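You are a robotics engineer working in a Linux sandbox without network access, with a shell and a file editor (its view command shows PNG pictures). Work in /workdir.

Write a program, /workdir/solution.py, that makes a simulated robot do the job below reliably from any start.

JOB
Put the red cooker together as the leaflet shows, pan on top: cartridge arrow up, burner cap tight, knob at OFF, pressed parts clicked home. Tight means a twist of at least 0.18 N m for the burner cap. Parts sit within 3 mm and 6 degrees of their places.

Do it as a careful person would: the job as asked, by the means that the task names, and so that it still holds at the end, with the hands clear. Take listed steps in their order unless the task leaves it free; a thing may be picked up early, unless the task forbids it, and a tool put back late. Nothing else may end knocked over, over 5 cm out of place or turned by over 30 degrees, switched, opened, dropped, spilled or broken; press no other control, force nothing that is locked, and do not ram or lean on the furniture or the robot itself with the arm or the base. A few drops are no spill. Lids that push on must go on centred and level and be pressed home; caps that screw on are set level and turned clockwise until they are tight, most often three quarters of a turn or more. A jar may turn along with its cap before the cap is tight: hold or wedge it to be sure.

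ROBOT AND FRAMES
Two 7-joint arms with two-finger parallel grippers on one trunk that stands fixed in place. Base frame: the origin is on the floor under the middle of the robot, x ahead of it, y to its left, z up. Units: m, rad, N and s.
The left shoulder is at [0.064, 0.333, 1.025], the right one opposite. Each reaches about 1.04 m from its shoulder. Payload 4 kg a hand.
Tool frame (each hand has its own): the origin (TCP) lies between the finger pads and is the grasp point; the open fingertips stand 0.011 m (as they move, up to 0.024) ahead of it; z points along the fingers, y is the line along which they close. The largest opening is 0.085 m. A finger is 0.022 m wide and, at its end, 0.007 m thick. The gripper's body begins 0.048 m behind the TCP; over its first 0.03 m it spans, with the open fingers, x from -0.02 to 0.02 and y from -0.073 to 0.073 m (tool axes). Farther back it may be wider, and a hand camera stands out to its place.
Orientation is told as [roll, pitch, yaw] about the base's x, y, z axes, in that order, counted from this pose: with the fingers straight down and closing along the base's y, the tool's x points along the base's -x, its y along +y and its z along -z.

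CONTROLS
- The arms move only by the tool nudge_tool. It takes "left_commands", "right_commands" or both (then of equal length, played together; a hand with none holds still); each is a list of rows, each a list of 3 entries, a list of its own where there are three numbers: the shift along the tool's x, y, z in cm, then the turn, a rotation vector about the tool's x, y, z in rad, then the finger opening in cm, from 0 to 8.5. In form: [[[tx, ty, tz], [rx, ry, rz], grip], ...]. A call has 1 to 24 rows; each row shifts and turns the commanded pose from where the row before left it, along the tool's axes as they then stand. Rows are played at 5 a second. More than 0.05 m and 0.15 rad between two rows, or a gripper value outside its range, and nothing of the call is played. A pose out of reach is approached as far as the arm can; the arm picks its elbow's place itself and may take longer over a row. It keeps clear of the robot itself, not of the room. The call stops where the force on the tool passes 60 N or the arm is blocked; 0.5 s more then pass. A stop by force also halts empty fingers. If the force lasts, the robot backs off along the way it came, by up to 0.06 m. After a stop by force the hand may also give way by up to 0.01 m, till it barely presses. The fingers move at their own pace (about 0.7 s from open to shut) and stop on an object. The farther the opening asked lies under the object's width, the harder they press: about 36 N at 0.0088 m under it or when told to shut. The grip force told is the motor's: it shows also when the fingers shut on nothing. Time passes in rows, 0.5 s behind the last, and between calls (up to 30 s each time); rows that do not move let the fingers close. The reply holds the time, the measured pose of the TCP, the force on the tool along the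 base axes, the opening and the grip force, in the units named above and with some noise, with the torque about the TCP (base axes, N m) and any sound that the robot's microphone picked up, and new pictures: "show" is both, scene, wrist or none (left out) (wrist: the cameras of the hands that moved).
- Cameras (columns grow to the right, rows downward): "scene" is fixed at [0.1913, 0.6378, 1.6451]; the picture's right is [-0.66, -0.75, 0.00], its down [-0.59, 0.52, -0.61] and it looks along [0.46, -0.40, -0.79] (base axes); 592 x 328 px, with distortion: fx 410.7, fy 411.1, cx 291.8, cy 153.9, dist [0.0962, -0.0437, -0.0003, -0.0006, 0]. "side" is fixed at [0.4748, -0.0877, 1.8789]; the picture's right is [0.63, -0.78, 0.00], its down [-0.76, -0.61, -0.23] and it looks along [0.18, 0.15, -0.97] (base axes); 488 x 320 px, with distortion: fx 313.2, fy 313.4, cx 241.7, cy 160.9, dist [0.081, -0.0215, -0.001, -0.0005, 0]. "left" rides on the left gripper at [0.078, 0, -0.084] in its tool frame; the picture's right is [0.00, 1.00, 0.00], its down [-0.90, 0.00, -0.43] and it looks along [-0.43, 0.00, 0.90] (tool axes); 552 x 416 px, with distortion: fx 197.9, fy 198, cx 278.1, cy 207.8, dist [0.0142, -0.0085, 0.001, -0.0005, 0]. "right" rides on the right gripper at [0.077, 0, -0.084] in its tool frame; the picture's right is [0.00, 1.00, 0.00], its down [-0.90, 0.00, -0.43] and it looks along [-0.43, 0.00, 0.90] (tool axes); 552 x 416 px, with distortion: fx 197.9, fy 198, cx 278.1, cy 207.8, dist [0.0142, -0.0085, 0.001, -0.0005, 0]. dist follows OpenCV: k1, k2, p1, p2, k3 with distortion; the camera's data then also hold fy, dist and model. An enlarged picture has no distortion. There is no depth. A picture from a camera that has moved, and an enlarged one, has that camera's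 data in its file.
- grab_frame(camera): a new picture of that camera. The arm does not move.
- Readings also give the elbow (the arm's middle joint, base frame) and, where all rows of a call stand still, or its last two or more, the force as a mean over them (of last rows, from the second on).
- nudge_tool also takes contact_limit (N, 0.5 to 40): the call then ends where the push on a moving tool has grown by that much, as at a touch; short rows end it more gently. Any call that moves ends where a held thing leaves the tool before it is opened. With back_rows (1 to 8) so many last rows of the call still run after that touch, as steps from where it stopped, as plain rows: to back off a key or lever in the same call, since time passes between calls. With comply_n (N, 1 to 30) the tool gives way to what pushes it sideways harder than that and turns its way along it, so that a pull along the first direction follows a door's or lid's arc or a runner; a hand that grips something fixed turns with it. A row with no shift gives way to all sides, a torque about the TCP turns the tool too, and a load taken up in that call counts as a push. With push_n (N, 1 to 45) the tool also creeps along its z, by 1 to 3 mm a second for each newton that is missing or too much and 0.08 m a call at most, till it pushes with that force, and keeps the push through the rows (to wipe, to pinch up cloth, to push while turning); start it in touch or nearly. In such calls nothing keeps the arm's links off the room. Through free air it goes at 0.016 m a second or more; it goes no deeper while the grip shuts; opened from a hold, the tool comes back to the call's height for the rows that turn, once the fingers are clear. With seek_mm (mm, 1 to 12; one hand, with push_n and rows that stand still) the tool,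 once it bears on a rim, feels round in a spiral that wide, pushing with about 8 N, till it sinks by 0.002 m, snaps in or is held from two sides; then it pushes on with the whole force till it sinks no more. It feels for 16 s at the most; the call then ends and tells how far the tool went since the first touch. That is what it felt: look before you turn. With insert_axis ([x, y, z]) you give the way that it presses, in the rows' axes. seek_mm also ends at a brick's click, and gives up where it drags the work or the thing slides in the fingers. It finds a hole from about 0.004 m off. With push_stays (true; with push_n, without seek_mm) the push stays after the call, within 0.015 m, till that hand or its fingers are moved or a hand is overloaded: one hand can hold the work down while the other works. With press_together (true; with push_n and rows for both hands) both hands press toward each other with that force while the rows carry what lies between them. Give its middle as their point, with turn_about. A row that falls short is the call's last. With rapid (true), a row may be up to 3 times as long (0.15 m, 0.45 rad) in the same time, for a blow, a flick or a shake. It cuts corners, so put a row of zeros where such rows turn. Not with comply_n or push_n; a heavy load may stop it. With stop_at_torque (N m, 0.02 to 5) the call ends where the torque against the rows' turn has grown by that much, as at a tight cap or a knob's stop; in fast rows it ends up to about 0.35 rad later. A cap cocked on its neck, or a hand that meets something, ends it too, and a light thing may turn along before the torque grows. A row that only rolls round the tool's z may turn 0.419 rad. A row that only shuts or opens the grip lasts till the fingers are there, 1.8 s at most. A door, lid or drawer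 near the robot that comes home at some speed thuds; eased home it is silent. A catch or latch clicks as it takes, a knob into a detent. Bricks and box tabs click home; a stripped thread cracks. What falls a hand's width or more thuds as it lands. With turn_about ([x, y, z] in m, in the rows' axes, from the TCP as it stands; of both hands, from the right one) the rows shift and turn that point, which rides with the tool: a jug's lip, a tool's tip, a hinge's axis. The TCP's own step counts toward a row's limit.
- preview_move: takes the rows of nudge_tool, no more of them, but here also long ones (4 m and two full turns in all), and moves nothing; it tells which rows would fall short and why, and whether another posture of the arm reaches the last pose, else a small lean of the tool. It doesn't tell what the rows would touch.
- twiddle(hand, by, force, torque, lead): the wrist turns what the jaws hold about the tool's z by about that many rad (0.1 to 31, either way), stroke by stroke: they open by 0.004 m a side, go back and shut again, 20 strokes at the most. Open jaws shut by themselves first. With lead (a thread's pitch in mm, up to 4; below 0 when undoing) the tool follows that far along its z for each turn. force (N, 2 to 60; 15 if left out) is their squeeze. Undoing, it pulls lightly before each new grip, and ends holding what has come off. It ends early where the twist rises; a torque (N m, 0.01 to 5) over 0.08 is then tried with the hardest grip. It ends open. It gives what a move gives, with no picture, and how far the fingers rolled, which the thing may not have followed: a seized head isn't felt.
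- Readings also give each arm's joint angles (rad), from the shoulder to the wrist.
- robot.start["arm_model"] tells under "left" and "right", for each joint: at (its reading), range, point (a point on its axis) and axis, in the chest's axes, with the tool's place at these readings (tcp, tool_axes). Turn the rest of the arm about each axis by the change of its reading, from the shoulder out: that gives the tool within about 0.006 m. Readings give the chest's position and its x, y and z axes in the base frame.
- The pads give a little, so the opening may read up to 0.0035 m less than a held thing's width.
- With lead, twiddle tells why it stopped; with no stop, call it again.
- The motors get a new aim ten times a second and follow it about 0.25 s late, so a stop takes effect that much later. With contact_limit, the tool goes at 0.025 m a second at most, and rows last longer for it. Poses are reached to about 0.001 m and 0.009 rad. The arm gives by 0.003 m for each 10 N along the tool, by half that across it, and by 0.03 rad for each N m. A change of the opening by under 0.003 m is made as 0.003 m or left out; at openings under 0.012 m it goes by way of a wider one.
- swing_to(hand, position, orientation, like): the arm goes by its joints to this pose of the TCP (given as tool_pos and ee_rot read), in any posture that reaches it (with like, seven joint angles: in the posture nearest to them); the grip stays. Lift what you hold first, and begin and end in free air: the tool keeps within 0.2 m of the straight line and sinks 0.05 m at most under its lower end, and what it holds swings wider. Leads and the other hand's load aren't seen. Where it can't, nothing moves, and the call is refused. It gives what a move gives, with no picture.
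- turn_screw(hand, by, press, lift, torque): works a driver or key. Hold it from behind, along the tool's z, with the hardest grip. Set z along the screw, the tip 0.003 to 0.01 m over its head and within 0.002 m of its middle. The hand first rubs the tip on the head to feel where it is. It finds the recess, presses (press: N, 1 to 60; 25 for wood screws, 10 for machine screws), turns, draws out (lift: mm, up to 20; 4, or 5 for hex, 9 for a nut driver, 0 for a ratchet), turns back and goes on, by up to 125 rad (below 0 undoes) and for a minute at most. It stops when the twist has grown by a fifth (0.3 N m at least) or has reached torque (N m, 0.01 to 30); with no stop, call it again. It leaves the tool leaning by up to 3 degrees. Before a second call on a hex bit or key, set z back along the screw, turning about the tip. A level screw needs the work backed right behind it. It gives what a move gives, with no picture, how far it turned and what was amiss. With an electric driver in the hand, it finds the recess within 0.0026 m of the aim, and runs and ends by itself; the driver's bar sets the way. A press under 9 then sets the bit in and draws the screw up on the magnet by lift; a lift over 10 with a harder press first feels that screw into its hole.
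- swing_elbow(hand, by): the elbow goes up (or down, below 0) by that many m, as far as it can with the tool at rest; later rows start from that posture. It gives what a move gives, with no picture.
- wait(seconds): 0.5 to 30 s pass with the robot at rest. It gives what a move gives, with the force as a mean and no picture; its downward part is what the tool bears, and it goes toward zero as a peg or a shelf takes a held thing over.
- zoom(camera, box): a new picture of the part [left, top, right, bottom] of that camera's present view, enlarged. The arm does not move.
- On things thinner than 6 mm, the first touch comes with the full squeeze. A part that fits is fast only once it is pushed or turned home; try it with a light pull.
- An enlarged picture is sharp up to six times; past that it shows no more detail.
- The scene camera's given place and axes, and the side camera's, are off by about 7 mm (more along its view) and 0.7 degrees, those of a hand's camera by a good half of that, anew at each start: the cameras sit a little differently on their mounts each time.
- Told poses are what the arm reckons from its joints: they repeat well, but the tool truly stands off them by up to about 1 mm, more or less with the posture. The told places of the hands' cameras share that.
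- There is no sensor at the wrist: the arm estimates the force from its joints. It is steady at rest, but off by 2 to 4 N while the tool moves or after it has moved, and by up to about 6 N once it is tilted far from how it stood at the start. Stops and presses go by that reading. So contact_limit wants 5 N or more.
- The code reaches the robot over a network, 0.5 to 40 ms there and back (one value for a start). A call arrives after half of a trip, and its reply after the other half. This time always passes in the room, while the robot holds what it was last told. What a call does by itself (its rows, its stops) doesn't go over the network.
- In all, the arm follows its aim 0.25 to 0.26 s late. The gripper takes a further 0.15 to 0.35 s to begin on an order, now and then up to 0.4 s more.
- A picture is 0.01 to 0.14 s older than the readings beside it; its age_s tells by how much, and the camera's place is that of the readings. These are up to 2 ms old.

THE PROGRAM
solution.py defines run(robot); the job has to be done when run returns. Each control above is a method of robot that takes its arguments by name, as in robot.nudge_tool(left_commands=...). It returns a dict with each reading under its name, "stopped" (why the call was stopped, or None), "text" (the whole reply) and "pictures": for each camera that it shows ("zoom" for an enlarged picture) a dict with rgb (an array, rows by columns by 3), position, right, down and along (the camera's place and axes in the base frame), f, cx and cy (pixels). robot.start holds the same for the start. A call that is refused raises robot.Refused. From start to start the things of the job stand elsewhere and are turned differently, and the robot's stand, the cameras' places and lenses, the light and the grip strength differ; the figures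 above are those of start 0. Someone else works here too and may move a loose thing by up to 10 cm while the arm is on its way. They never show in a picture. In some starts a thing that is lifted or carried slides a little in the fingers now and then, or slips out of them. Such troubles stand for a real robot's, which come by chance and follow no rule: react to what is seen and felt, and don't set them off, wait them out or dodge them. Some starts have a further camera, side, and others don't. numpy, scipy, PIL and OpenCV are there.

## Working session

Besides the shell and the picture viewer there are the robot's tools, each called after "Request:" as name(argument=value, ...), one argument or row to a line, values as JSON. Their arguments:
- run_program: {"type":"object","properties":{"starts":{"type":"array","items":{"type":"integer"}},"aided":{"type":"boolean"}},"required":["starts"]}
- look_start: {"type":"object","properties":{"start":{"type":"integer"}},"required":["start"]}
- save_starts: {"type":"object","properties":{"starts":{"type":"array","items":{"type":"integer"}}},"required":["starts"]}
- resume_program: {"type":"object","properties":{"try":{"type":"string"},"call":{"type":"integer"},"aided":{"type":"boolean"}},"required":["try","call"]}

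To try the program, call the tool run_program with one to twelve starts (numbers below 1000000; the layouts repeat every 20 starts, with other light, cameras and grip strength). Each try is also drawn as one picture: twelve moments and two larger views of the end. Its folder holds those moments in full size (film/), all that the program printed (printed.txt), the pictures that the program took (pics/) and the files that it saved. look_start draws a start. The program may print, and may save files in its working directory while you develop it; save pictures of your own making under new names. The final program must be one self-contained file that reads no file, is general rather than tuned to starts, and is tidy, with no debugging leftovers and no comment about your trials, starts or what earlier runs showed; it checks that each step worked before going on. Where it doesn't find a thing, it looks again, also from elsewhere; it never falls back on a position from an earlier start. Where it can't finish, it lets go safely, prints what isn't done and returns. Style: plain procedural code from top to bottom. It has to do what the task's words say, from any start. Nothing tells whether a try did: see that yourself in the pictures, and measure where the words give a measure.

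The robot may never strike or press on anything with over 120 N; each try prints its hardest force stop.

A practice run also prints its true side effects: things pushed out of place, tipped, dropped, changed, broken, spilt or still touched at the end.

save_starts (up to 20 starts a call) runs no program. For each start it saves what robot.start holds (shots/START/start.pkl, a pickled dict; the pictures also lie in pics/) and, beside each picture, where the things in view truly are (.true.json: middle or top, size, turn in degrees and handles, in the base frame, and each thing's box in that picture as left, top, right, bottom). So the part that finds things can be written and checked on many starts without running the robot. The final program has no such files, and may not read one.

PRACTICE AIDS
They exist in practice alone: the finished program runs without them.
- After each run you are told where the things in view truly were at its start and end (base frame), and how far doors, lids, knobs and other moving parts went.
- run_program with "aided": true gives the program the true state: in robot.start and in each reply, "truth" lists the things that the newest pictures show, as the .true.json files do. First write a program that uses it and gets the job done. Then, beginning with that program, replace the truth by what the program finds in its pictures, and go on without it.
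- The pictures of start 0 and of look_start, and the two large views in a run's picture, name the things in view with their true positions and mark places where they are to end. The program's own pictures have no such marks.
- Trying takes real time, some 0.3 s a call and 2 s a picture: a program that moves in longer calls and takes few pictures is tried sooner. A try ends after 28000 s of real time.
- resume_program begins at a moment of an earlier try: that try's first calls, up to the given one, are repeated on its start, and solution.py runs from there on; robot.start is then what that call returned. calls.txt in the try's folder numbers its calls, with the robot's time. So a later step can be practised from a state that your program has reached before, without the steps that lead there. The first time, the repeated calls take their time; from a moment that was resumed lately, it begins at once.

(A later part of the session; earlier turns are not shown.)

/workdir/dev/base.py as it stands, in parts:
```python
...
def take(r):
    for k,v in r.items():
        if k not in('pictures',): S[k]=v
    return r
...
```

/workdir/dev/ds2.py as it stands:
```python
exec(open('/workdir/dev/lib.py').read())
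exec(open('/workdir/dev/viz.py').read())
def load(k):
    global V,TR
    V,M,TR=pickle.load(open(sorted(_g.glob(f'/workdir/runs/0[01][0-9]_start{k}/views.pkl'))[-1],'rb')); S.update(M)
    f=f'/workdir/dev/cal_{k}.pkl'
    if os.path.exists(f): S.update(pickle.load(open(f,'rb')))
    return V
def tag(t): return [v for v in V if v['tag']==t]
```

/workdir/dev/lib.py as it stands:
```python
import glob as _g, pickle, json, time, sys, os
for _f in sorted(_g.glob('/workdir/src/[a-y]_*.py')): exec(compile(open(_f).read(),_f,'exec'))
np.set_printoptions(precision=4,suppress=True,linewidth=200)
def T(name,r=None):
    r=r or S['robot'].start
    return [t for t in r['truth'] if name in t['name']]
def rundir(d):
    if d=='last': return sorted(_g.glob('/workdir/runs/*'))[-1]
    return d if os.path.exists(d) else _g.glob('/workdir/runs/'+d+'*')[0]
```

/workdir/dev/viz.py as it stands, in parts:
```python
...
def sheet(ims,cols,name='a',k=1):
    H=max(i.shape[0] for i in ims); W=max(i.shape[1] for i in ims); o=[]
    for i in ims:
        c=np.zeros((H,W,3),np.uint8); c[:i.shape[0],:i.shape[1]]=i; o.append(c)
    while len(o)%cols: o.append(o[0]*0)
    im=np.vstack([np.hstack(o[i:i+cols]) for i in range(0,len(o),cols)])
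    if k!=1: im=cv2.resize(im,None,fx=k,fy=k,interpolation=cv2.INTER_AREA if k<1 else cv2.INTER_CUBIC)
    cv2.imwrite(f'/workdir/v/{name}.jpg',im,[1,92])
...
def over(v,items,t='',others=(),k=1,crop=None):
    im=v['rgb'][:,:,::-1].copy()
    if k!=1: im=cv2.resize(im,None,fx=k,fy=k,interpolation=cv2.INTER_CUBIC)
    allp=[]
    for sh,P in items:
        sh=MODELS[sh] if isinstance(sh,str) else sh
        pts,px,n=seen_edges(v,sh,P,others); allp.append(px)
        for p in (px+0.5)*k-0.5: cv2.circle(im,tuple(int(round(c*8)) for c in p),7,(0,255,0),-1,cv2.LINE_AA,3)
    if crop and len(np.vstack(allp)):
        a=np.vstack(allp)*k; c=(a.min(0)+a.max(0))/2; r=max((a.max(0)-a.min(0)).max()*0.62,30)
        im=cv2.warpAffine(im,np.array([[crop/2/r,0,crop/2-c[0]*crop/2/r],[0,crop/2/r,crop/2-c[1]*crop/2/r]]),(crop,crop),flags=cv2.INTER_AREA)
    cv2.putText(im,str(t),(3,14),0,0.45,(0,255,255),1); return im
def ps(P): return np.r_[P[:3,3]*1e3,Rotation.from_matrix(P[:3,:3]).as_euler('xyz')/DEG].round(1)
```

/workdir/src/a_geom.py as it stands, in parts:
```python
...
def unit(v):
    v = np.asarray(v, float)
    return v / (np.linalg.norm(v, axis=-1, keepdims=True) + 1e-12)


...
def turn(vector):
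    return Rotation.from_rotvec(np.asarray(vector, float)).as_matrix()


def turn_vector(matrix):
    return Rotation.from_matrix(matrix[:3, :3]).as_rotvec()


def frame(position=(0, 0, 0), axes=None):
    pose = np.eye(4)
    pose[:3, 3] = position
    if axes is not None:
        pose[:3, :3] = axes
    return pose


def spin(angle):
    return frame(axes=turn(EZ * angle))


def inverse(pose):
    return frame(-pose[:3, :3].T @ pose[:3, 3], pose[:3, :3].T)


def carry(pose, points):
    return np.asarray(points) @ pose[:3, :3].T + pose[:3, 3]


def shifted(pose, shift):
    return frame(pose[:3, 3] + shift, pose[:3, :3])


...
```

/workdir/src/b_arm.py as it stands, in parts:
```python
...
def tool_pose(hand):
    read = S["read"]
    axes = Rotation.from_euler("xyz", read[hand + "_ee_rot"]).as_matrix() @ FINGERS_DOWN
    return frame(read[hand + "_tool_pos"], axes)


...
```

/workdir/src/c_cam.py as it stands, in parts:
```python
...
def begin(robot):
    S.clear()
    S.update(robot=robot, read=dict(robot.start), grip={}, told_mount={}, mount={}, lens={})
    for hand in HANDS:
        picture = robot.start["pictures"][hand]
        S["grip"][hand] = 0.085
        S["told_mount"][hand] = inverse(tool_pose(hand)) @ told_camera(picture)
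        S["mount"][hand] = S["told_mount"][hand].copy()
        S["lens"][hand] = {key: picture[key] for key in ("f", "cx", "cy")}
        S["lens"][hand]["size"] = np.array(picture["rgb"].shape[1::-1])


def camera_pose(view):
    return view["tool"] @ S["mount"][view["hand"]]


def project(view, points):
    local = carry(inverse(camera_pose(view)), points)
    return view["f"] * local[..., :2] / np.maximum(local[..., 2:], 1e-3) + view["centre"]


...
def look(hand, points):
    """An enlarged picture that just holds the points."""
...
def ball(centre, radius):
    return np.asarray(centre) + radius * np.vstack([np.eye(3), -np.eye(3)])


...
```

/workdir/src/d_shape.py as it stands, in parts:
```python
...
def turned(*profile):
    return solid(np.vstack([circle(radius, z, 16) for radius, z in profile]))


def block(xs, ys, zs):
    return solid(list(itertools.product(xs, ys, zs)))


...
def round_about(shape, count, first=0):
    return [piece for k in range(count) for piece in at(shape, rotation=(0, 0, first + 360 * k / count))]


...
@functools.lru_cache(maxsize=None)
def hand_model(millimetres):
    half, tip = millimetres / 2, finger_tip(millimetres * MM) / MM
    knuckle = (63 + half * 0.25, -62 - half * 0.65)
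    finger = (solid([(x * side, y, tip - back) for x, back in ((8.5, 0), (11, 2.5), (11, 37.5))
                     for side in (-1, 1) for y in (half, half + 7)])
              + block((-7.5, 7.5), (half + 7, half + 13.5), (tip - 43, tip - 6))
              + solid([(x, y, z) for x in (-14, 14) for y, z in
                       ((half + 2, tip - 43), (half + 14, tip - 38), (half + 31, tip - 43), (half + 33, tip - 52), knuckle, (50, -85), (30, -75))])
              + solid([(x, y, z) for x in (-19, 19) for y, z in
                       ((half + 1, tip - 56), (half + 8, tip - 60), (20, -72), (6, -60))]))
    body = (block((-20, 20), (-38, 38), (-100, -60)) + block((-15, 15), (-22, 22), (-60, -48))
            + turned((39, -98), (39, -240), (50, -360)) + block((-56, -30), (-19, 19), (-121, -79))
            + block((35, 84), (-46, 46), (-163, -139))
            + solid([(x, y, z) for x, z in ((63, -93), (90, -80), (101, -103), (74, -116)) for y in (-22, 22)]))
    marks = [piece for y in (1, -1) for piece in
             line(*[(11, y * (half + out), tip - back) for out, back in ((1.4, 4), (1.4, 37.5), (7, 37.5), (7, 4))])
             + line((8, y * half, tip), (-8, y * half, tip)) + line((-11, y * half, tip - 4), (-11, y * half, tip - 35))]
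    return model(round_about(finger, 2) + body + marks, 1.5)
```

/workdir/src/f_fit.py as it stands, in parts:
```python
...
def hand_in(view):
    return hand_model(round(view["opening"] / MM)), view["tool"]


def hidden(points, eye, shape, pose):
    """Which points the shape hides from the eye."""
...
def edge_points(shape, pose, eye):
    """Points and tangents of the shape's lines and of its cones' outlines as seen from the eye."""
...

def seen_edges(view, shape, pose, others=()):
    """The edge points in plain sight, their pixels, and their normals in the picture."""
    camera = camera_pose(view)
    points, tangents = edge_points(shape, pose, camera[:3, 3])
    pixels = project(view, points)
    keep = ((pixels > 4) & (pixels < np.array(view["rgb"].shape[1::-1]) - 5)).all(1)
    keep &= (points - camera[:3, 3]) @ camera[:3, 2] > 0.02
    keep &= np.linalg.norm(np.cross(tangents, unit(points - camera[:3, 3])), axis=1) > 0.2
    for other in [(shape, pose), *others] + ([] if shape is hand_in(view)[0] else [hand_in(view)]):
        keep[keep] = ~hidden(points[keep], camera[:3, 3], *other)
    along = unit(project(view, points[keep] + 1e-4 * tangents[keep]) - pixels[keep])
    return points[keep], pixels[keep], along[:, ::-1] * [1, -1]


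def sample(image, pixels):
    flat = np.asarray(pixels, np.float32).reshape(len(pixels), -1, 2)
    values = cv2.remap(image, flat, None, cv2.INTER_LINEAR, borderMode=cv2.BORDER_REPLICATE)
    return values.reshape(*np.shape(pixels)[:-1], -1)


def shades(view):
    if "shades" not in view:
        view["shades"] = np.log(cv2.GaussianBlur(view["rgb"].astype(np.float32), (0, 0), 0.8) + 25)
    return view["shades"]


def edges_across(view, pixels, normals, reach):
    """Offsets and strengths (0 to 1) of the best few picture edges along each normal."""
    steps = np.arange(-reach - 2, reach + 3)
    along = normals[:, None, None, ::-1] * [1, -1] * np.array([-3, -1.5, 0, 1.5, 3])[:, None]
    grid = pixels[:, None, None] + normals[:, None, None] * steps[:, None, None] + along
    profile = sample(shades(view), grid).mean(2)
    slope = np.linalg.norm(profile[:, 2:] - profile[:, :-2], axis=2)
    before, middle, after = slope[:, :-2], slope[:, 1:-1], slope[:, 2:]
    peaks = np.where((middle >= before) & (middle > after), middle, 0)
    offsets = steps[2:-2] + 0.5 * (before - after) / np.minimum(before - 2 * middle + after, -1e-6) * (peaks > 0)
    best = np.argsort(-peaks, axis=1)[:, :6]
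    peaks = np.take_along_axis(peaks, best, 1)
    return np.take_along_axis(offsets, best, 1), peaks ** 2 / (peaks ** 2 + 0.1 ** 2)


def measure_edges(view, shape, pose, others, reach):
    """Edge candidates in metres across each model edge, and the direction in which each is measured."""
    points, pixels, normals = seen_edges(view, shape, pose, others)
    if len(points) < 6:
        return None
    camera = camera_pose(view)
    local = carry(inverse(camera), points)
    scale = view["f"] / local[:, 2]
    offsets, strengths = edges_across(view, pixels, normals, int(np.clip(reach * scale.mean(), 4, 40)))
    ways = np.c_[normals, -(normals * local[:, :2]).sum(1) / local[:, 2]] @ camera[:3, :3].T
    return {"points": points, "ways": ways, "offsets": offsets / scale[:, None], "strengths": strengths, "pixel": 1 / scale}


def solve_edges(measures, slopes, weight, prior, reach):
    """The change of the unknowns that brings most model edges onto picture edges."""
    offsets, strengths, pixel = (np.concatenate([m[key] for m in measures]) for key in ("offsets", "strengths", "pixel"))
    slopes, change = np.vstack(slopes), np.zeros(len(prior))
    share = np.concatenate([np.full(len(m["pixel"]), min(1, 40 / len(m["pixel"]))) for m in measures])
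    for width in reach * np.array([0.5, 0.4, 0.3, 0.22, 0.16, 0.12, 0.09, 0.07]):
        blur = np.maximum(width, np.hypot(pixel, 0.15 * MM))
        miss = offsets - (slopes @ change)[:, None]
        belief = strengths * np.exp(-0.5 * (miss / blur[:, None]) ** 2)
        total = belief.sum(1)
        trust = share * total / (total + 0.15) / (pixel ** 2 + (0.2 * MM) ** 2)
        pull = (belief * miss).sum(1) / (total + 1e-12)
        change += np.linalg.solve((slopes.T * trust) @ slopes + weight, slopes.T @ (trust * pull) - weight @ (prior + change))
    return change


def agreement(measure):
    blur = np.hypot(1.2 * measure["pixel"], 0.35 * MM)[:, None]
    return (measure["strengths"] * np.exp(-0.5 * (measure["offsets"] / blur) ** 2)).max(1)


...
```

View /workdir/v/a.jpg

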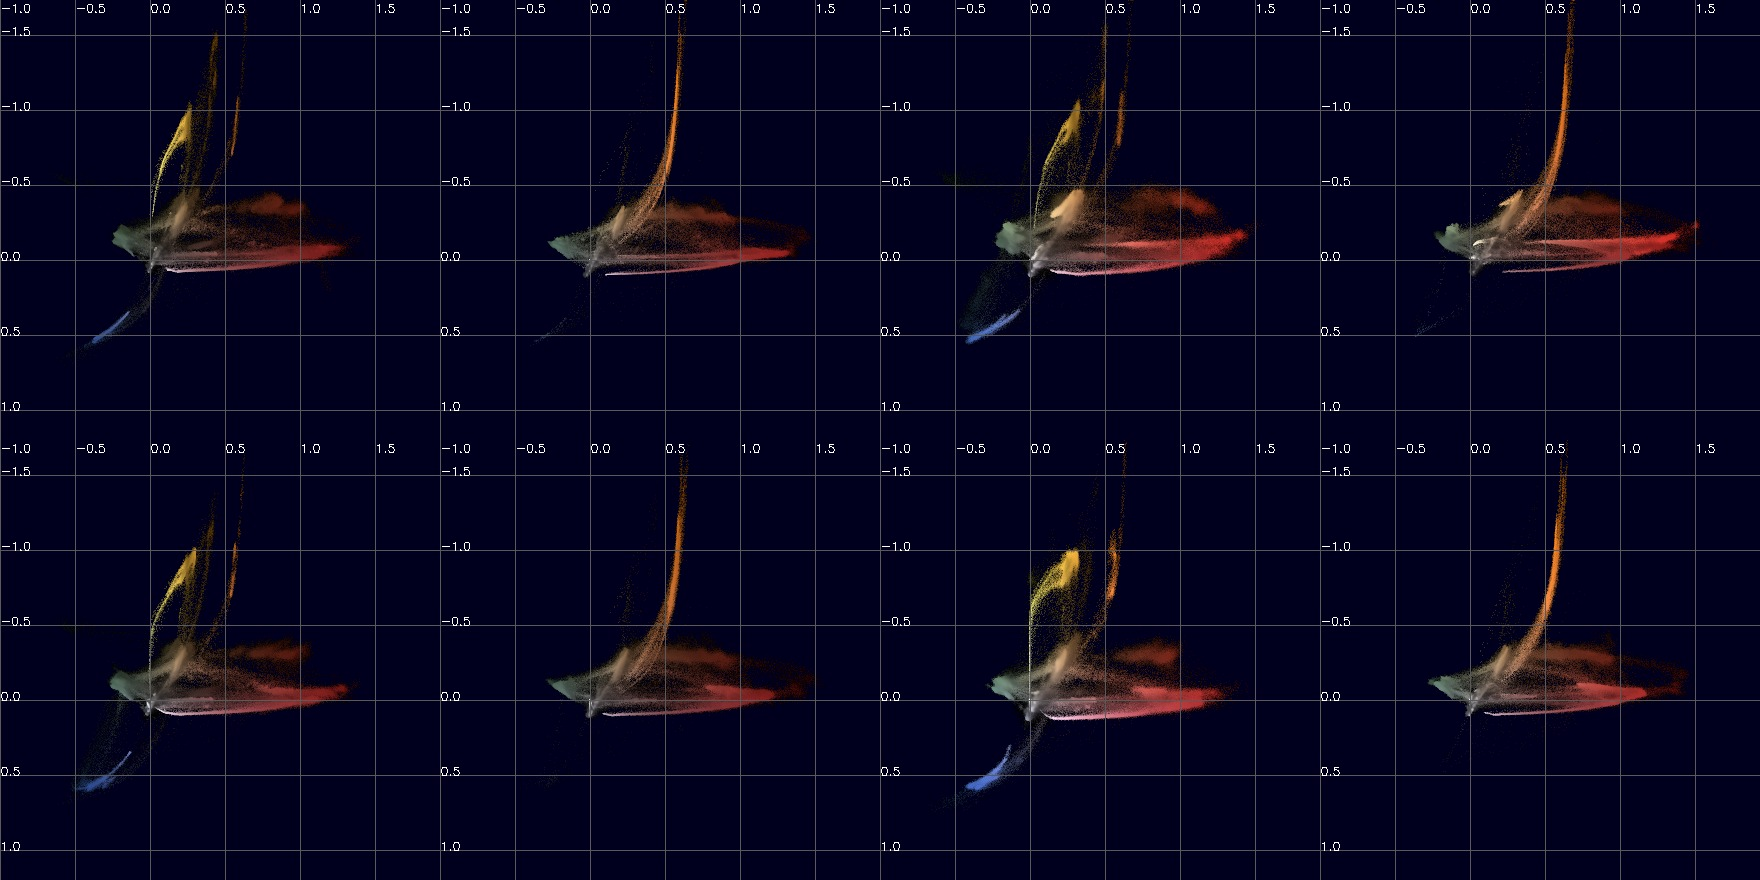

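```bash
cd /workdir; python3 - <<'E'
s=open('src/f_fit.py').read()
a=s.index('def seen_edges'); b=s.index('def sample')
s=s[:a]+'''def in_sight(view, points, others):
    """Which points lie in the picture, hidden neither by the other things nor by the hand."""
    pixels, camera = project(view, points), camera_pose(view)
    keep = ((pixels > 4) & (pixels < np.array(view["rgb"].shape[1::-1]) - 5)).all(1)
    keep &= (points - camera[:3, 3]) @ camera[:3, 2] > 0.02
    for other in [*others, hand_in(view)]:
        keep[keep] = ~hidden(points[keep], camera[:3, 3], *other)
    return keep


def facing_edges(view, shape, pose):
    """The edge points that face the camera, and their normals in the picture."""
    eye = camera_pose(view)[:3, 3]
    points, tangents = edge_points(shape, pose, eye)
    keep = ~hidden(points, eye, shape, pose) & (np.linalg.norm(np.cross(tangents, unit(points - eye)), axis=1) > 0.2)
    along = unit(project(view, points[keep] + 1e-4 * tangents[keep]) - project(view, points[keep]))
    return points[keep], along[:, ::-1] * [1, -1]


def facing_spots(view, shape, pose):
    spots = carry(pose, shape["spots"])
    keep = ~hidden(spots, camera_pose(view)[:3, 3], shape, pose)
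    return spots[keep], shape["colours"][keep]


'''+s[b:]
s=s.replace('''def edges_across''','''def tints(rgb):
    red, green, blue = np.moveaxis(np.log(cv2.blur(rgb.astype(np.float32), (3, 3)) + 12), 2, 0)
    return red - green, blue - green


def ramp(values, none, full):
    return np.clip((values - none) / (full - none), 0, 1)


def colours(view):
    """How well each pixel goes with each of the named colours, from 0 to 1."""
    if "colours" not in view:
        red, blue = (tint - cast for tint, cast in zip(tints(view["rgb"]), S["cast"][view["hand"]]))
        level, strength = view["rgb"].mean(2), np.hypot(red, blue)
        green = ramp(red, -0.04, -0.11) * ramp(blue, 0.08, 0)
        view["colours"] = np.array([
            ramp(blue, -0.16, -0.24) * ramp(blue, -0.62, -0.5) * ramp(red, 0.03, 0.1) * ramp(red, 0.48, 0.38), green,
            ramp(red + blue, 0.15, 0.35) * ramp(red, 0.15, 0.3), ramp(red, 0.33, 0.43) * ramp(blue, -0.35, -0.5),
            ramp(red + blue, -0.22, -0.38) * ramp(blue, -0.35, -0.5) * ramp(red, 0.56, 0.48), ramp(blue - red, 0.25, 0.45),
            ramp(level, 105, 70) * ramp(strength, 0.4, 0.25) * (1 - green * ramp(level, 40, 60)),
            ramp(level, 70, 105) * ramp(strength, 0.27, 0.17) * (1 - green)], np.float32)
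    return view["colours"]


def look_up(maps, layers, pixels):
    """Values of stacked maps at the nearest pixels, and zero outside the picture."""
    columns, rows = np.moveaxis(np.rint(pixels).astype(np.int32), -1, 0)
    inside = (columns >= 0) & (columns < maps.shape[2]) & (rows >= 0) & (rows < maps.shape[1])
    return maps.ravel().take((layers * maps.shape[1] + rows) * maps.shape[2] + columns, mode="clip") * inside


def edges_across''')
s=s.replace('''    points, pixels, normals = seen_edges(view, shape, pose, others)
    if len(points) < 6:
        return None
    camera = camera_pose(view)
''','''    points, normals = facing_edges(view, shape, pose)
    keep = in_sight(view, points, others)
    if keep.sum() < 6:
        return None
    points, normals, camera = points[keep], normals[keep], camera_pose(view)
''').replace('edges_across(view, pixels, normals, int','edges_across(view, project(view, points), normals, int')
s=s.replace('''    return {"points": points, "ways": ways, "offsets": offsets / scale[:, None], "strengths": strengths, "pixel": 1 / scale}''','''    return {"points": points, "ways": ways, "offsets": offsets / scale[:, None], "strengths": strengths,
            "pixel": 1 / scale, "unseen": (~keep).sum()}''')
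a=s.index('def agreement')
s=s[:a]+'''def likeness(shape, poses, views, others):
    """How well the views show the shape's edges and colours at the poses, from 0 to 1."""
    hits, count, paint = 0, 5, {}
    for view, pose in zip(views, poses):
        measure = measure_edges(view, shape, pose, others, 1.5 * MM)
        if measure:
            blur = np.hypot(1.2 * measure["pixel"], 0.35 * MM)[:, None]
            hits += (measure["strengths"] * np.exp(-0.5 * (measure["offsets"] / blur) ** 2)).max(1).sum()
            count += len(blur) + 0.1 * measure["unseen"]
        spots, names = facing_spots(view, shape, pose)
        keep = in_sight(view, spots, others)
        for name, value in zip(names[keep], look_up(colours(view), names[keep], project(view, spots[keep]))):
            paint.setdefault(name, []).append(value)
    shares = [(np.sum(values) + 0.7) / (len(values) + 1) for values in paint.values()]
    return float(hits / count * (0.5 + 0.5 * np.mean(shares or [0.7])))


def fit(shape, pose, views, slack, others=(), reaches=(6, 3, 1.5), axes=np.eye(3), anchor=None):
    """Refine a pose on the views' edges. `slack` gives its leeway from `anchor` along and about `axes` (mm, degrees).

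    Earlier views may shift a little against the last, as the arm's readings do. Returns the pose and its likeness.
    """
    anchor = pose if anchor is None else anchor
    leeway = np.r_[np.multiply(slack, [MM] * 3 + [DEG] * 3), np.full(3 * len(views) - 3, 0.5 * MM), np.full(3, 1e-6)]
    drift = np.zeros((len(views), 3))
    for reach in reaches:
        middle, measures, slopes = carry(pose, shape["middle"]), [], []
        for k, view in enumerate(views):
            measure = measure_edges(view, shape, shifted(pose, drift[k]), others, reach * MM)
            if measure:
                slope = np.zeros((len(measure["ways"]), len(leeway)))
                slope[:, :6] = leverage(measure, middle, axes)
                slope[:, 6 + 3 * k:9 + 3 * k] = measure["ways"]
                measures.append(measure)
                slopes.append(slope)
        if not measures:
            return pose, 0.0
        prior = np.r_[(middle - carry(anchor, shape["middle"])) @ axes, turn_vector(pose @ inverse(anchor)) @ axes, drift.ravel()]
        change = solve_edges(measures, slopes, leeway, prior, reach * MM)
        pose = nudged(pose, change[:6], middle, axes)
        drift += change[6:].reshape(-1, 3)
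    return pose, likeness(shape, [shifted(pose, shift) for shift in drift], views, others)


def edge_maps(view, tolerance):
    """For eight directions, how strong an edge lies within `tolerance` pixels of each pixel."""
    key = ("edges", int(np.clip(round(tolerance), 1, 25)))
    if key not in view:
        across, down = (cv2.Sobel(shades(view), cv2.CV_32F, dx, 1 - dx, scale=0.25) for dx in (1, 0))
        power = np.array([((np.cos(a) * across + np.sin(a) * down) ** 2).sum(2) for a in np.arange(8) * np.pi / 8], np.float32)
        strength = power / (power + 0.17 ** 2) * (power / (power.max(0) + 1e-9)) ** 4
        disc = cv2.getStructuringElement(cv2.MORPH_ELLIPSE, (2 * key[1] + 1,) * 2)
        view[key] = np.array([cv2.blur(cv2.dilate(layer, disc), (key[1] | 1,) * 2) for layer in strength])
    return view[key]


def scan(view, shape, poses, shifts, tolerance):
    """A rough likeness for each of the poses moved by each of the shifts."""
    back, mean = inverse(camera_pose(view)), shifts.mean(0)
    moved = ((shifts - mean) @ back[:3, :3].T).astype(np.float32)[:, None]
    distance = carry(back @ shifted(poses[0], mean), shape["middle"])[2]
    edges, scores = edge_maps(view, tolerance * view["f"] / max(distance, 0.05)), []

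    def values(maps, layers, points, most):
        thin = slice(None, None, len(points) // most + 1)
        local = carry(back, points[thin]).astype(np.float32) + moved
        pixels = np.float32(view["f"]) * local[..., :2] / np.maximum(local[..., 2:], 0.01) + np.float32(view["centre"])
        return look_up(maps, layers[thin], pixels).sum(1) / max(local.shape[1], 1)

    for pose in poses:
        points, normals = facing_edges(view, shape, shifted(pose, mean))
        spots, names = facing_spots(view, shape, shifted(pose, mean))
        paint = [values(colours(view), names[names == name], spots[names == name], 24) for name in set(names)]
        directions = np.rint(np.arctan2(normals[:, 1], normals[:, 0]) * 8 / np.pi).astype(int) % 8
        scores.append(values(edges, directions, points, 70) * (0.3 + 0.7 * np.mean(paint or [0.7], axis=0)))
    return np.array(scores)


def grid(*steps):
    return np.array(list(itertools.product(*steps)), float)
'''
s=s.replace('def solve_edges(measures, slopes, weight, prior, reach):','''def leverage(measure, middle, axes):
    """How the measured edges move as the thing shifts along the axes and turns about them."""
    return np.c_[measure["ways"] @ axes, np.cross(measure["points"] - middle, measure["ways"]) @ axes]


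def nudged(pose, change, middle, axes):
    return frame(middle + axes @ change[:3], turn(axes @ change[3:])) @ frame(-middle) @ pose


def solve_edges(measures, slopes, leeway, prior, reach):''').replace('slopes, change = np.vstack(slopes), np.zeros(len(prior))','slopes, change, weight = np.vstack(slopes), np.zeros(len(prior)), np.diag(leeway ** -2.0)')
open('src/f_fit.py','w').write(s)
s=open('src/c_cam.py').read()
s=s.replace('lens={})','lens={}, cast={}, where={}, seated={})').replace('        S["grip"][hand] = 0.085\n','        S["grip"][hand], S["cast"][hand] = 0.085, (0, 0)\n')
open('src/c_cam.py','w').write(s)
s=open('dev/viz.py').read()
s=s.replace("pts,px,n=seen_edges(v,sh,P,others); allp.append(px)","pts,n=facing_edges(v,sh,P); px=project(v,pts[in_sight(v,pts,others)]); allp.append(px)")
open('dev/viz.py','w').write(s)
E
cat > src/g_cal.py <<'E'


# ---------------------------------------------------------------- where the hand cameras really sit

def pad_views(hand):
    return [look(hand, carry(tool_pose(hand), ball((0, side * 46 * MM, -8 * MM), 0.03))) for side in (1, -1)]


def mount_from_pads(hand, pads):
    """Shift the camera's mount so that the finger pads show where they are."""
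    shape, tool = hand_in(pads[0])
    shifts = grid(*[np.arange(-12, 13, 1.5) * MM] * 3)
    scores = sum(scan(view, shape, [tool], shifts, 1.2 * MM)[0] for view in pads)
    tries = [shifted(tool, shifts[k]) for k in np.argsort(-scores)[:12]]
    fits = []
    for pose in tries:
        S["mount"][hand] = inverse(pose) @ tool @ S["told_mount"][hand]
        seen, score = fit(shape, tool, pads, (3, 3, 3, 0.5, 0.5, 0.5), reaches=(3, 1.5))
        fits.append((score, inverse(seen) @ tool @ S["mount"][hand]))
    S["mount"][hand] = max(fits, key=lambda found: found[0])[1]


def tune_mount(hand, pads, views, case):
    """Fit the camera's mount and the case's pose together, on the pads and on several views of the case."""
    leeway = np.r_[[3 * MM] * 3, [0.7 * DEG] * 3, [5 * MM] * 3, [0.05 * DEG] * 2, DEG,
                   np.tile([0.4 * MM] * 3 + [0.1 * DEG] * 3, len(views))]
    state = np.zeros(len(leeway))
    for reach in (6, 4, 3, 2, 1.5):
        measures, slopes = [], []
        for k, view in enumerate(views + pads):
            tool, own = view["tool"], slice(12 + 6 * k, 18 + 6 * k)
            if k < len(views):
                measure = measure_edges(view, MODELS["case"], nudged(case, state[own], tool[:3, 3], np.eye(3)), (), reach * MM)
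            else:
                measure = measure_edges(view, *hand_in(view), (), 1.5 * MM)
            if measure:
                slope = np.zeros((len(measure["ways"]), len(leeway)))
                slope[:, :6] = -leverage(measure, tool[:3, 3], tool[:3, :3])
                if k < len(views):
                    slope[:, 6:12] = leverage(measure, case[:3, 3], np.eye(3))
                    slope[:, own] = leverage(measure, tool[:3, 3], np.eye(3))
                measures.append(measure)
                slopes.append(slope)
        change = solve_edges(measures, slopes, leeway, state, reach * MM)
        state += change
        S["mount"][hand] = frame(change[:3], turn(change[3:6])) @ S["mount"][hand]
        case = nudged(case, change[6:12], case[:3, 3], np.eye(3))
    return case


def note_cast(hand, views):
    """The camera's colour cast, from the wood of the board."""
    red, blue = np.concatenate([np.reshape(tints(view["rgb"]), (2, -1)) for view in views], axis=1)
    wood = np.hypot(red - 0.22, blue + 0.32) < 0.17
    if wood.mean() > 0.03:
        S["cast"][hand] = (np.median(red[wood]) - 0.22, np.median(blue[wood]) + 0.32)
    for view in views:
        view.pop("colours", None)
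E
cat > dev/t1.py <<'E'
exec(open('/workdir/dev/ds2.py').read())
for k in (1,2,6,9):
    if os.path.exists(f'dev/cal_{k}.pkl'): os.remove(f'dev/cal_{k}.pkl')
    load(k); S['cast']={h:(0,0) for h in HANDS}
    t=TR['red cooker case']; C=frame([*t['centre'][:2],0.752])@spin((t['yaw']+90)*DEG)
    for h in HANDS:
        t0=time.time()
        pads=[v for v in tag('pad') if v['hand']==h]; note_cast(h,[v for v in tag('all') if v['hand']==h])
        mount_from_pads(h,pads[:2]); m1=S['mount'][h].copy()
        cs=[v for v in tag('case') if v['hand']==h]
        c0,s0=fit(MODELS['case'],C,cs,(5,5,5,.1,.1,1))
        c=tune_mount(h,pads[:2],cs,c0)
        print(k,h,np.round(S['cast'][h],2),'pads',ps(m1@inverse(S['told_mount'][h])),'tune',ps(S['mount'][h]@inverse(m1)),'case',ps(inverse(C)@c),round(s0,2),round(fit(MODELS['case'],c,cs,(1,1,1,.1,.1,.3))[1],2),round(likeness(hand_in(pads[0])[0],[v['tool'] for v in pads],pads,()),2),round(time.time()-t0,1))
    pickle.dump({'mount':S['mount'],'cast':S['cast']},open(f'dev/cal_{k}.pkl','wb'))
E
python3 dev/t1.py
```

```text
Traceback (most recent call last):
  File "/workdir/dev/t1.py", line 12, in <module>
    c=tune_mount(h,pads[:2],cs,c0)
  File "/workdir/src/g_cal.py", line 44, in tune_mount
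    change = solve_edges(measures, slopes, leeway, state, reach * MM)
  File "/workdir/src/f_fit.py", line 156, in solve_edges
    offsets, strengths, pixel = (np.concatenate([m[key] for m in measures]) for key in ("offsets", "strengths", "pixel"))
    ^^^^^^^^^^^^^^^^^^^^^^^^^
  File "/workdir/src/f_fit.py", line 156, in <genexpr>
    offsets, strengths, pixel = (np.concatenate([m[key] for m in measures]) for key in ("offsets", "strengths", "pixel"))
                                 ~~~~~~~~~~~~~~^^^^^^^^^^^^^^^^^^^^^^^^^^^^
ValueError: need at least one array to concatenate
```

```bash
cd /workdir; python3 - <<'E'
s=open('src/d_shape.py').read()
s=s.replace('def hand_model(millimetres):\n','def hand_model(millimetres, whole):\n    """The fingers and palm at an opening; the whole hand has its wrist and camera too."""\n')
s=s.replace('''    body = (block((-20, 20), (-38, 38), (-100, -60)) + block((-15, 15), (-22, 22), (-60, -48))
            + turned((39, -98), (39, -240), (50, -360)) + block((-56, -30), (-19, 19), (-121, -79))
''','''    palm = block((-20, 20), (-38, 38), (-100, -60)) + block((-15, 15), (-22, 22), (-60, -48))
    body = (turned((39, -98), (39, -240), (50, -360)) + block((-56, -30), (-19, 19), (-121, -79))
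''').replace('round_about(finger, 2) + body + marks','round_about(finger, 2) + palm + (body if whole else marks)')
open('src/d_shape.py','w').write(s)
s=open('src/f_fit.py').read()
s=s.replace('hand_model(round(view["opening"] / MM))','hand_model(round(view["opening"] / MM), False)')
s=s.replace('''def in_sight(view, points, others):
    """Which points lie in the picture, hidden neither by the other things nor by the hand."""''','''def in_sight(view, shape, points, others):
    """Which of a shape's points lie in the picture, hidden neither by the other things nor by the hand."""''')
s=s.replace('''        keep[keep] = ~hidden(points[keep], camera[:3, 3], *other)
    return keep''','''        if other[0] is not shape:
            keep[keep] = ~hidden(points[keep], camera[:3, 3], *other)
    return keep''').replace('in_sight(view, points, others)','in_sight(view, shape, points, others)').replace('in_sight(view, spots, others)','in_sight(view, shape, spots, others)')
s=s.replace('''    for other in [*others, hand_in(view)]:
        if other[0] is not shape:
            keep[keep] = ~hidden(points[keep], camera[:3, 3], *other)
''','''    for other in [*others] + [hand_in(view)] * (shape is not hand_in(view)[0]):
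        keep[keep] = ~hidden(points[keep], camera[:3, 3], *other)
''')
open('src/f_fit.py','w').write(s)
s=open('dev/viz.py').read()
s=s.replace("in_sight(v,pts,others)","in_sight(v,sh,pts,others)")
open('dev/viz.py','w').write(s)
s=open('src/g_cal.py').read()
a=s.index('    tries = '); b=s.index('def tune_mount')
s=s[:a]+'''    fits = [fit(shape, shifted(tool, shifts[k]), pads, (3, 3, 3, 0.5, 0.5, 0.5), reaches=(3, 1.5, 1.5))
            for k in np.argsort(-scores)[:10]]
    seen, _ = max(fits, key=lambda found: found[1])
    S["mount"][hand] = inverse(seen) @ tool @ S["mount"][hand]


'''+s[b:]
open('src/g_cal.py','w').write(s)
E
python3 dev/t1.py
```

```text
1 left [-0.03  0.04] pads [ 0.9  2.6 -3.5  0.1 -0.1 -0.2] tune [-0.7 -0.5  0.9 -0.   0.1 -0.1] case [ 0.3  0.3  0.1  0.  -0.  -0. ] 0.81 0.81 0.64 0.8
1 right [-0.03  0.08] pads [ 3.   2.2 -3.2  0.1  0.2 -0.1] tune [-0.7 -0.5  1.   0.   0.2 -0. ] case [ 0.4 -0.  -0.9 -0.  -0.   0. ] 0.77 0.78 0.65 0.8
2 left [0.02 0.02] pads [ 4.2  1.8 -6.4  0.3  0.1 -0.2] tune [-0.7 -0.5  0.9 -0.   0.1 -0.1] case [ 0.4 -0.4 -0.3  0.  -0.  -0.4] 0.82 0.81 0.65 0.7
2 right [0.02 0.05] pads [ 2.  -2.7 -8.3 -0.1  0.   0.3] tune [-0.8 -0.4  0.9 -0.   0.  -0. ] case [ 0.5  1.1 -0.3  0.1 -0.  -0.4] 0.68 0.69 0.66 0.7
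6 left [-0.03  0.07] pads [-0.7  2.1 -1.7  0.3 -0.  -0.3] tune [-0.7 -0.5  0.9  0.   0.1 -0. ] case [ 0.1 -0.5 -0.3 -0.  -0.   0.5] 0.76 0.76 0.64 0.7
6 right [-0.02  0.1 ] pads [-3.1  3.2  5.2  0.1 -0.2  0. ] tune [-0.6 -0.4  0.7  0.   0.1  0. ] case [ 0.3  0.6  0.4  0.  -0.   0.5] 0.72 0.72 0.64 0.6
9 left [-0.02  0.08] pads [-1.1 -2.7  2.1  0.5  0.1  0.2] tune [-0.7 -0.4  0.9  0.1  0.2  0.1] case [-0.3 -0.9 -0.6  0.   0.  -0.3] 0.81 0.83 0.64 0.6
9 right [-0.02  0.08] pads [ 7.9 -1.1 -6.9  0.2  0.2 -0.1] tune [-0.8 -0.5  1.   0.   0.2 -0.1] case [ 1.  -0.3 -0.8  0.1 -0.  -0.3] 0.71 0.71 0.64 0.7
```

```bash
cd /workdir; cat > dev/t3.py <<'E'
exec(open('/workdir/dev/ds2.py').read())
from scipy.optimize import least_squares
D=[]
for k in (1,2,6,9):
    load(k)
    t=TR['red cooker case']; C=frame([*t['centre'][:2],0.752])@spin((t['yaw']+90)*DEG)
    for h in HANDS:
        pads=[v for v in tag('pad') if v['hand']==h][:2]
        sh,tool=hand_in(pads[0])
        r=[]
        for v in pads:
            m=measure_edges(v,sh,tool,(),1.2*MM); loc=carry(inverse(tool),m['points'])*1e3; w=m['ways']@tool[:3,:3]
            o=m['offsets'][:,0]*1e3
            for name,sel in (('in',(abs(loc[:,0]-11)<.1)&(abs(abs(loc[:,1])-43.9)<.1)),('out',(abs(loc[:,0]-11)<.1)&(abs(abs(loc[:,1])-49.5)<.1)),('back',(loc[:,0]>10.9)&(abs(abs(loc[:,1])-46.7)<2.6)),('tip',abs(loc[:,0])<9),('far',loc[:,0]<-10)):
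                ax=2 if name in('back','tip') else 1
                e=np.median(o[sel]/w[sel,ax]*(np.sign(loc[sel,1]) if ax==1 else 1)) if sel.any() else np.nan
                r.append(f'{name}{sel.sum()} {e:5.2f}')
        print(k,h[0],pads[0]['opening'],' '.join(r))
sheet([over(v,[hand_in(v)],k=1.5) for v in pads],2)
E
python3 dev/t3.py
```

```text
1 l 0.0851 in22  0.20 out22 -0.37 back4  0.08 tip10 -0.12 far18  0.05 in22  0.19 out22 -0.38 back4  0.09 tip10 -0.12 far18  0.09
1 r 0.0851 in22  0.18 out22 -0.35 back4  0.08 tip10 -0.15 far17  0.12 in22  0.20 out22 -0.34 back4  0.11 tip10 -0.11 far17  0.09
2 l 0.0853 in22  0.19 out22 -0.31 back4  0.11 tip10 -0.22 far18  0.08 in22  0.19 out22 -0.33 back4  0.11 tip10 -0.17 far19  0.10
2 r 0.0853 in22  0.14 out22 -0.33 back4  0.10 tip10 -0.13 far20  0.14 in22  0.16 out22 -0.30 back4  0.14 tip10 -0.24 far20  0.13
6 l 0.0851 in22  0.16 out22 -0.31 back4  0.18 tip10 -0.26 far18  0.08 in22  0.14 out22 -0.35 back4  0.11 tip10 -0.17 far18  0.11
6 r 0.0851 in22  0.18 out22 -0.34 back4  0.10 tip10 -0.13 far15  0.12 in22  0.18 out22 -0.34 back4  0.10 tip10 -0.09 far15  0.12
9 l 0.0853 in22  0.19 out22 -0.35 back4  0.11 tip10 -0.17 far16  0.09 in22  0.19 out22 -0.37 back4  0.07 tip10 -0.13 far16  0.09
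9 r 0.0853 in22  0.14 out22 -0.31 back4  0.11 tip10 -0.20 far17  0.16 in22  0.17 out22 -0.29 back4  0.13 tip10 -0.19 far17  0.12
```

View /workdir/v/a.jpg

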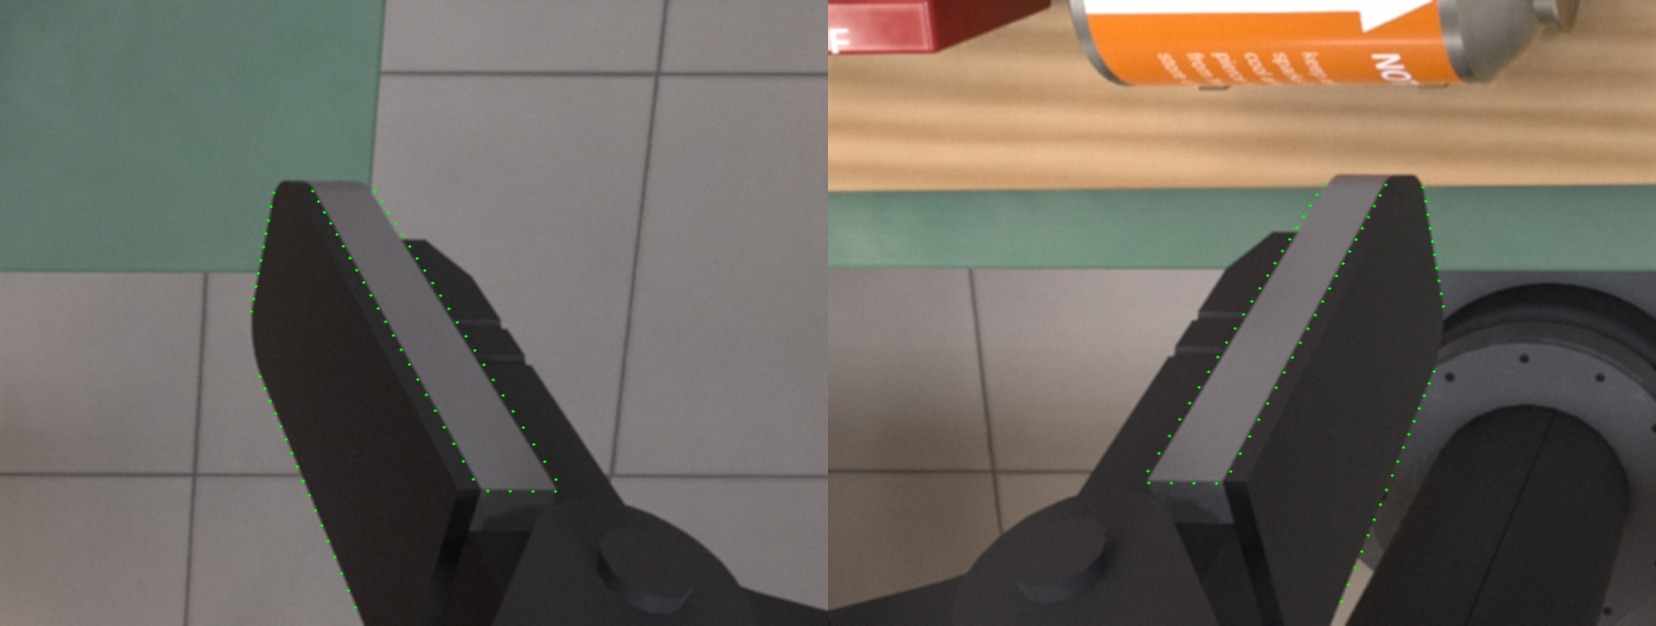

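```bash
cd /workdir; python3 - <<'E'
s=open('src/d_shape.py').read()
s=s.replace('((1.4, 4), (1.4, 37.5), (7, 37.5), (7, 4))','((1.5, 4), (1.5, 37.3), (6.5, 37.3), (6.5, 4))').replace('half, tip = millimetres / 2,','half, tip = millimetres / 2 + 0.2,').replace('for y in (half, half + 7)])','for y in (half, half + 6.5)])').replace('(half + 7, half + 13.5)','(half + 6.5, half + 13.5)')
open('src/d_shape.py','w').write(s)
E
python3 dev/t1.py;  python3 dev/t3.py
```

```text
1 left [-0.03  0.04] pads [ 0.1  2.  -2.5  0.1 -0.  -0.2] tune [ 0.2  0.1 -0.3 -0.   0.  -0.1] case [ 0.2  0.3  0.3  0.  -0.  -0. ] 0.81 0.81 0.73 0.7
1 right [-0.03  0.08] pads [ 2.1  1.6 -2.1  0.2  0.2 -0. ] tune [ 0.3  0.2 -0.2  0.   0.1 -0. ] case [ 0.3 -0.1 -0.7 -0.  -0.   0. ] 0.77 0.78 0.73 0.8
2 left [0.02 0.02] pads [ 3.3  1.2 -5.3  0.3  0.1 -0.2] tune [ 0.3  0.2 -0.3 -0.   0.  -0. ] case [ 0.3 -0.4 -0.1 -0.   0.  -0.4] 0.81 0.81 0.73 0.6
2 right [0.02 0.05] pads [ 1.1 -3.3 -7.2 -0.1  0.1  0.3] tune [ 0.2  0.1 -0.3 -0.  -0.  -0. ] case [ 0.4  1.  -0.2  0.1  0.  -0.4] 0.69 0.69 0.72 0.7
6 left [-0.03  0.07] pads [-1.4  1.5 -0.8  0.3  0.1 -0.2] tune [ 0.2  0.1 -0.2  0.  -0.  -0. ] case [-0.  -0.5 -0.1 -0.  -0.   0.5] 0.76 0.76 0.71 0.6
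6 right [-0.02  0.1 ] pads [-3.8  2.6  6.   0.1 -0.2  0. ] tune [ 0.2  0.2 -0.2  0.  -0.   0. ] case [ 0.3  0.5  0.6  0.  -0.   0.5] 0.72 0.73 0.72 0.7
9 left [-0.02  0.08] pads [-2.  -3.3  3.1  0.5  0.2  0.2] tune [ 0.3  0.2 -0.3  0.1  0.1  0.1] case [-0.4 -0.9 -0.4  0.   0.  -0.3] 0.82 0.83 0.72 0.6
9 right [-0.02  0.08] pads [ 6.9 -1.8 -5.8  0.2  0.2 -0.1] tune [ 0.3  0.1 -0.2 -0.   0.1 -0.1] case [ 1.  -0.4 -0.6  0.  -0.  -0.3] 0.71 0.71 0.71 0.7
1 l 0.0851 in0   nan out0   nan back47 3038842314.91 tip10  0.19 far18 -0.07 in0   nan out0   nan back47 -0.12 tip10  0.15 far18 -0.04
1 r 0.0851 in0   nan out0   nan back47 -0.13 tip10  0.15 far17 -0.01 in0   nan out0   nan back47 -0.10 tip10  0.20 far17 -0.04
2 l 0.0853 in0   nan out0   nan back47 -0.10 tip10  0.13 far18 -0.06 in0   nan out0   nan back47 -0.11 tip10  0.13 far19 -0.04
2 r 0.0853 in0   nan out0   nan back47 16078609400.65 tip10  0.15 far20  0.01 in0   nan out0   nan back47 -28737846979.77 tip10  0.11 far20 -0.01
6 l 0.0851 in0   nan out0   nan back47 65753278763.69 tip10  0.06 far18 -0.06 in0   nan out0   nan back47 -0.08 tip10  0.11 far18 -0.01
6 r 0.0851 in0   nan out0   nan back47 -20485683949.73 tip10  0.15 far15 -0.01 in0   nan out0   nan back47 907279974.47 tip10  0.17 far15 -0.02
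9 l 0.0853 in0   nan out0   nan back47 -16875310820.81 tip10  0.12 far16 -0.04 in0   nan out0   nan back47 425851185.45 tip10  0.14 far16 -0.03
9 r 0.0853 in0   nan out0   nan back47 85244806224.91 tip10  0.13 far17  0.02 in0   nan out0   nan back47 -0.06 tip10  0.16 far17 -0.03
```

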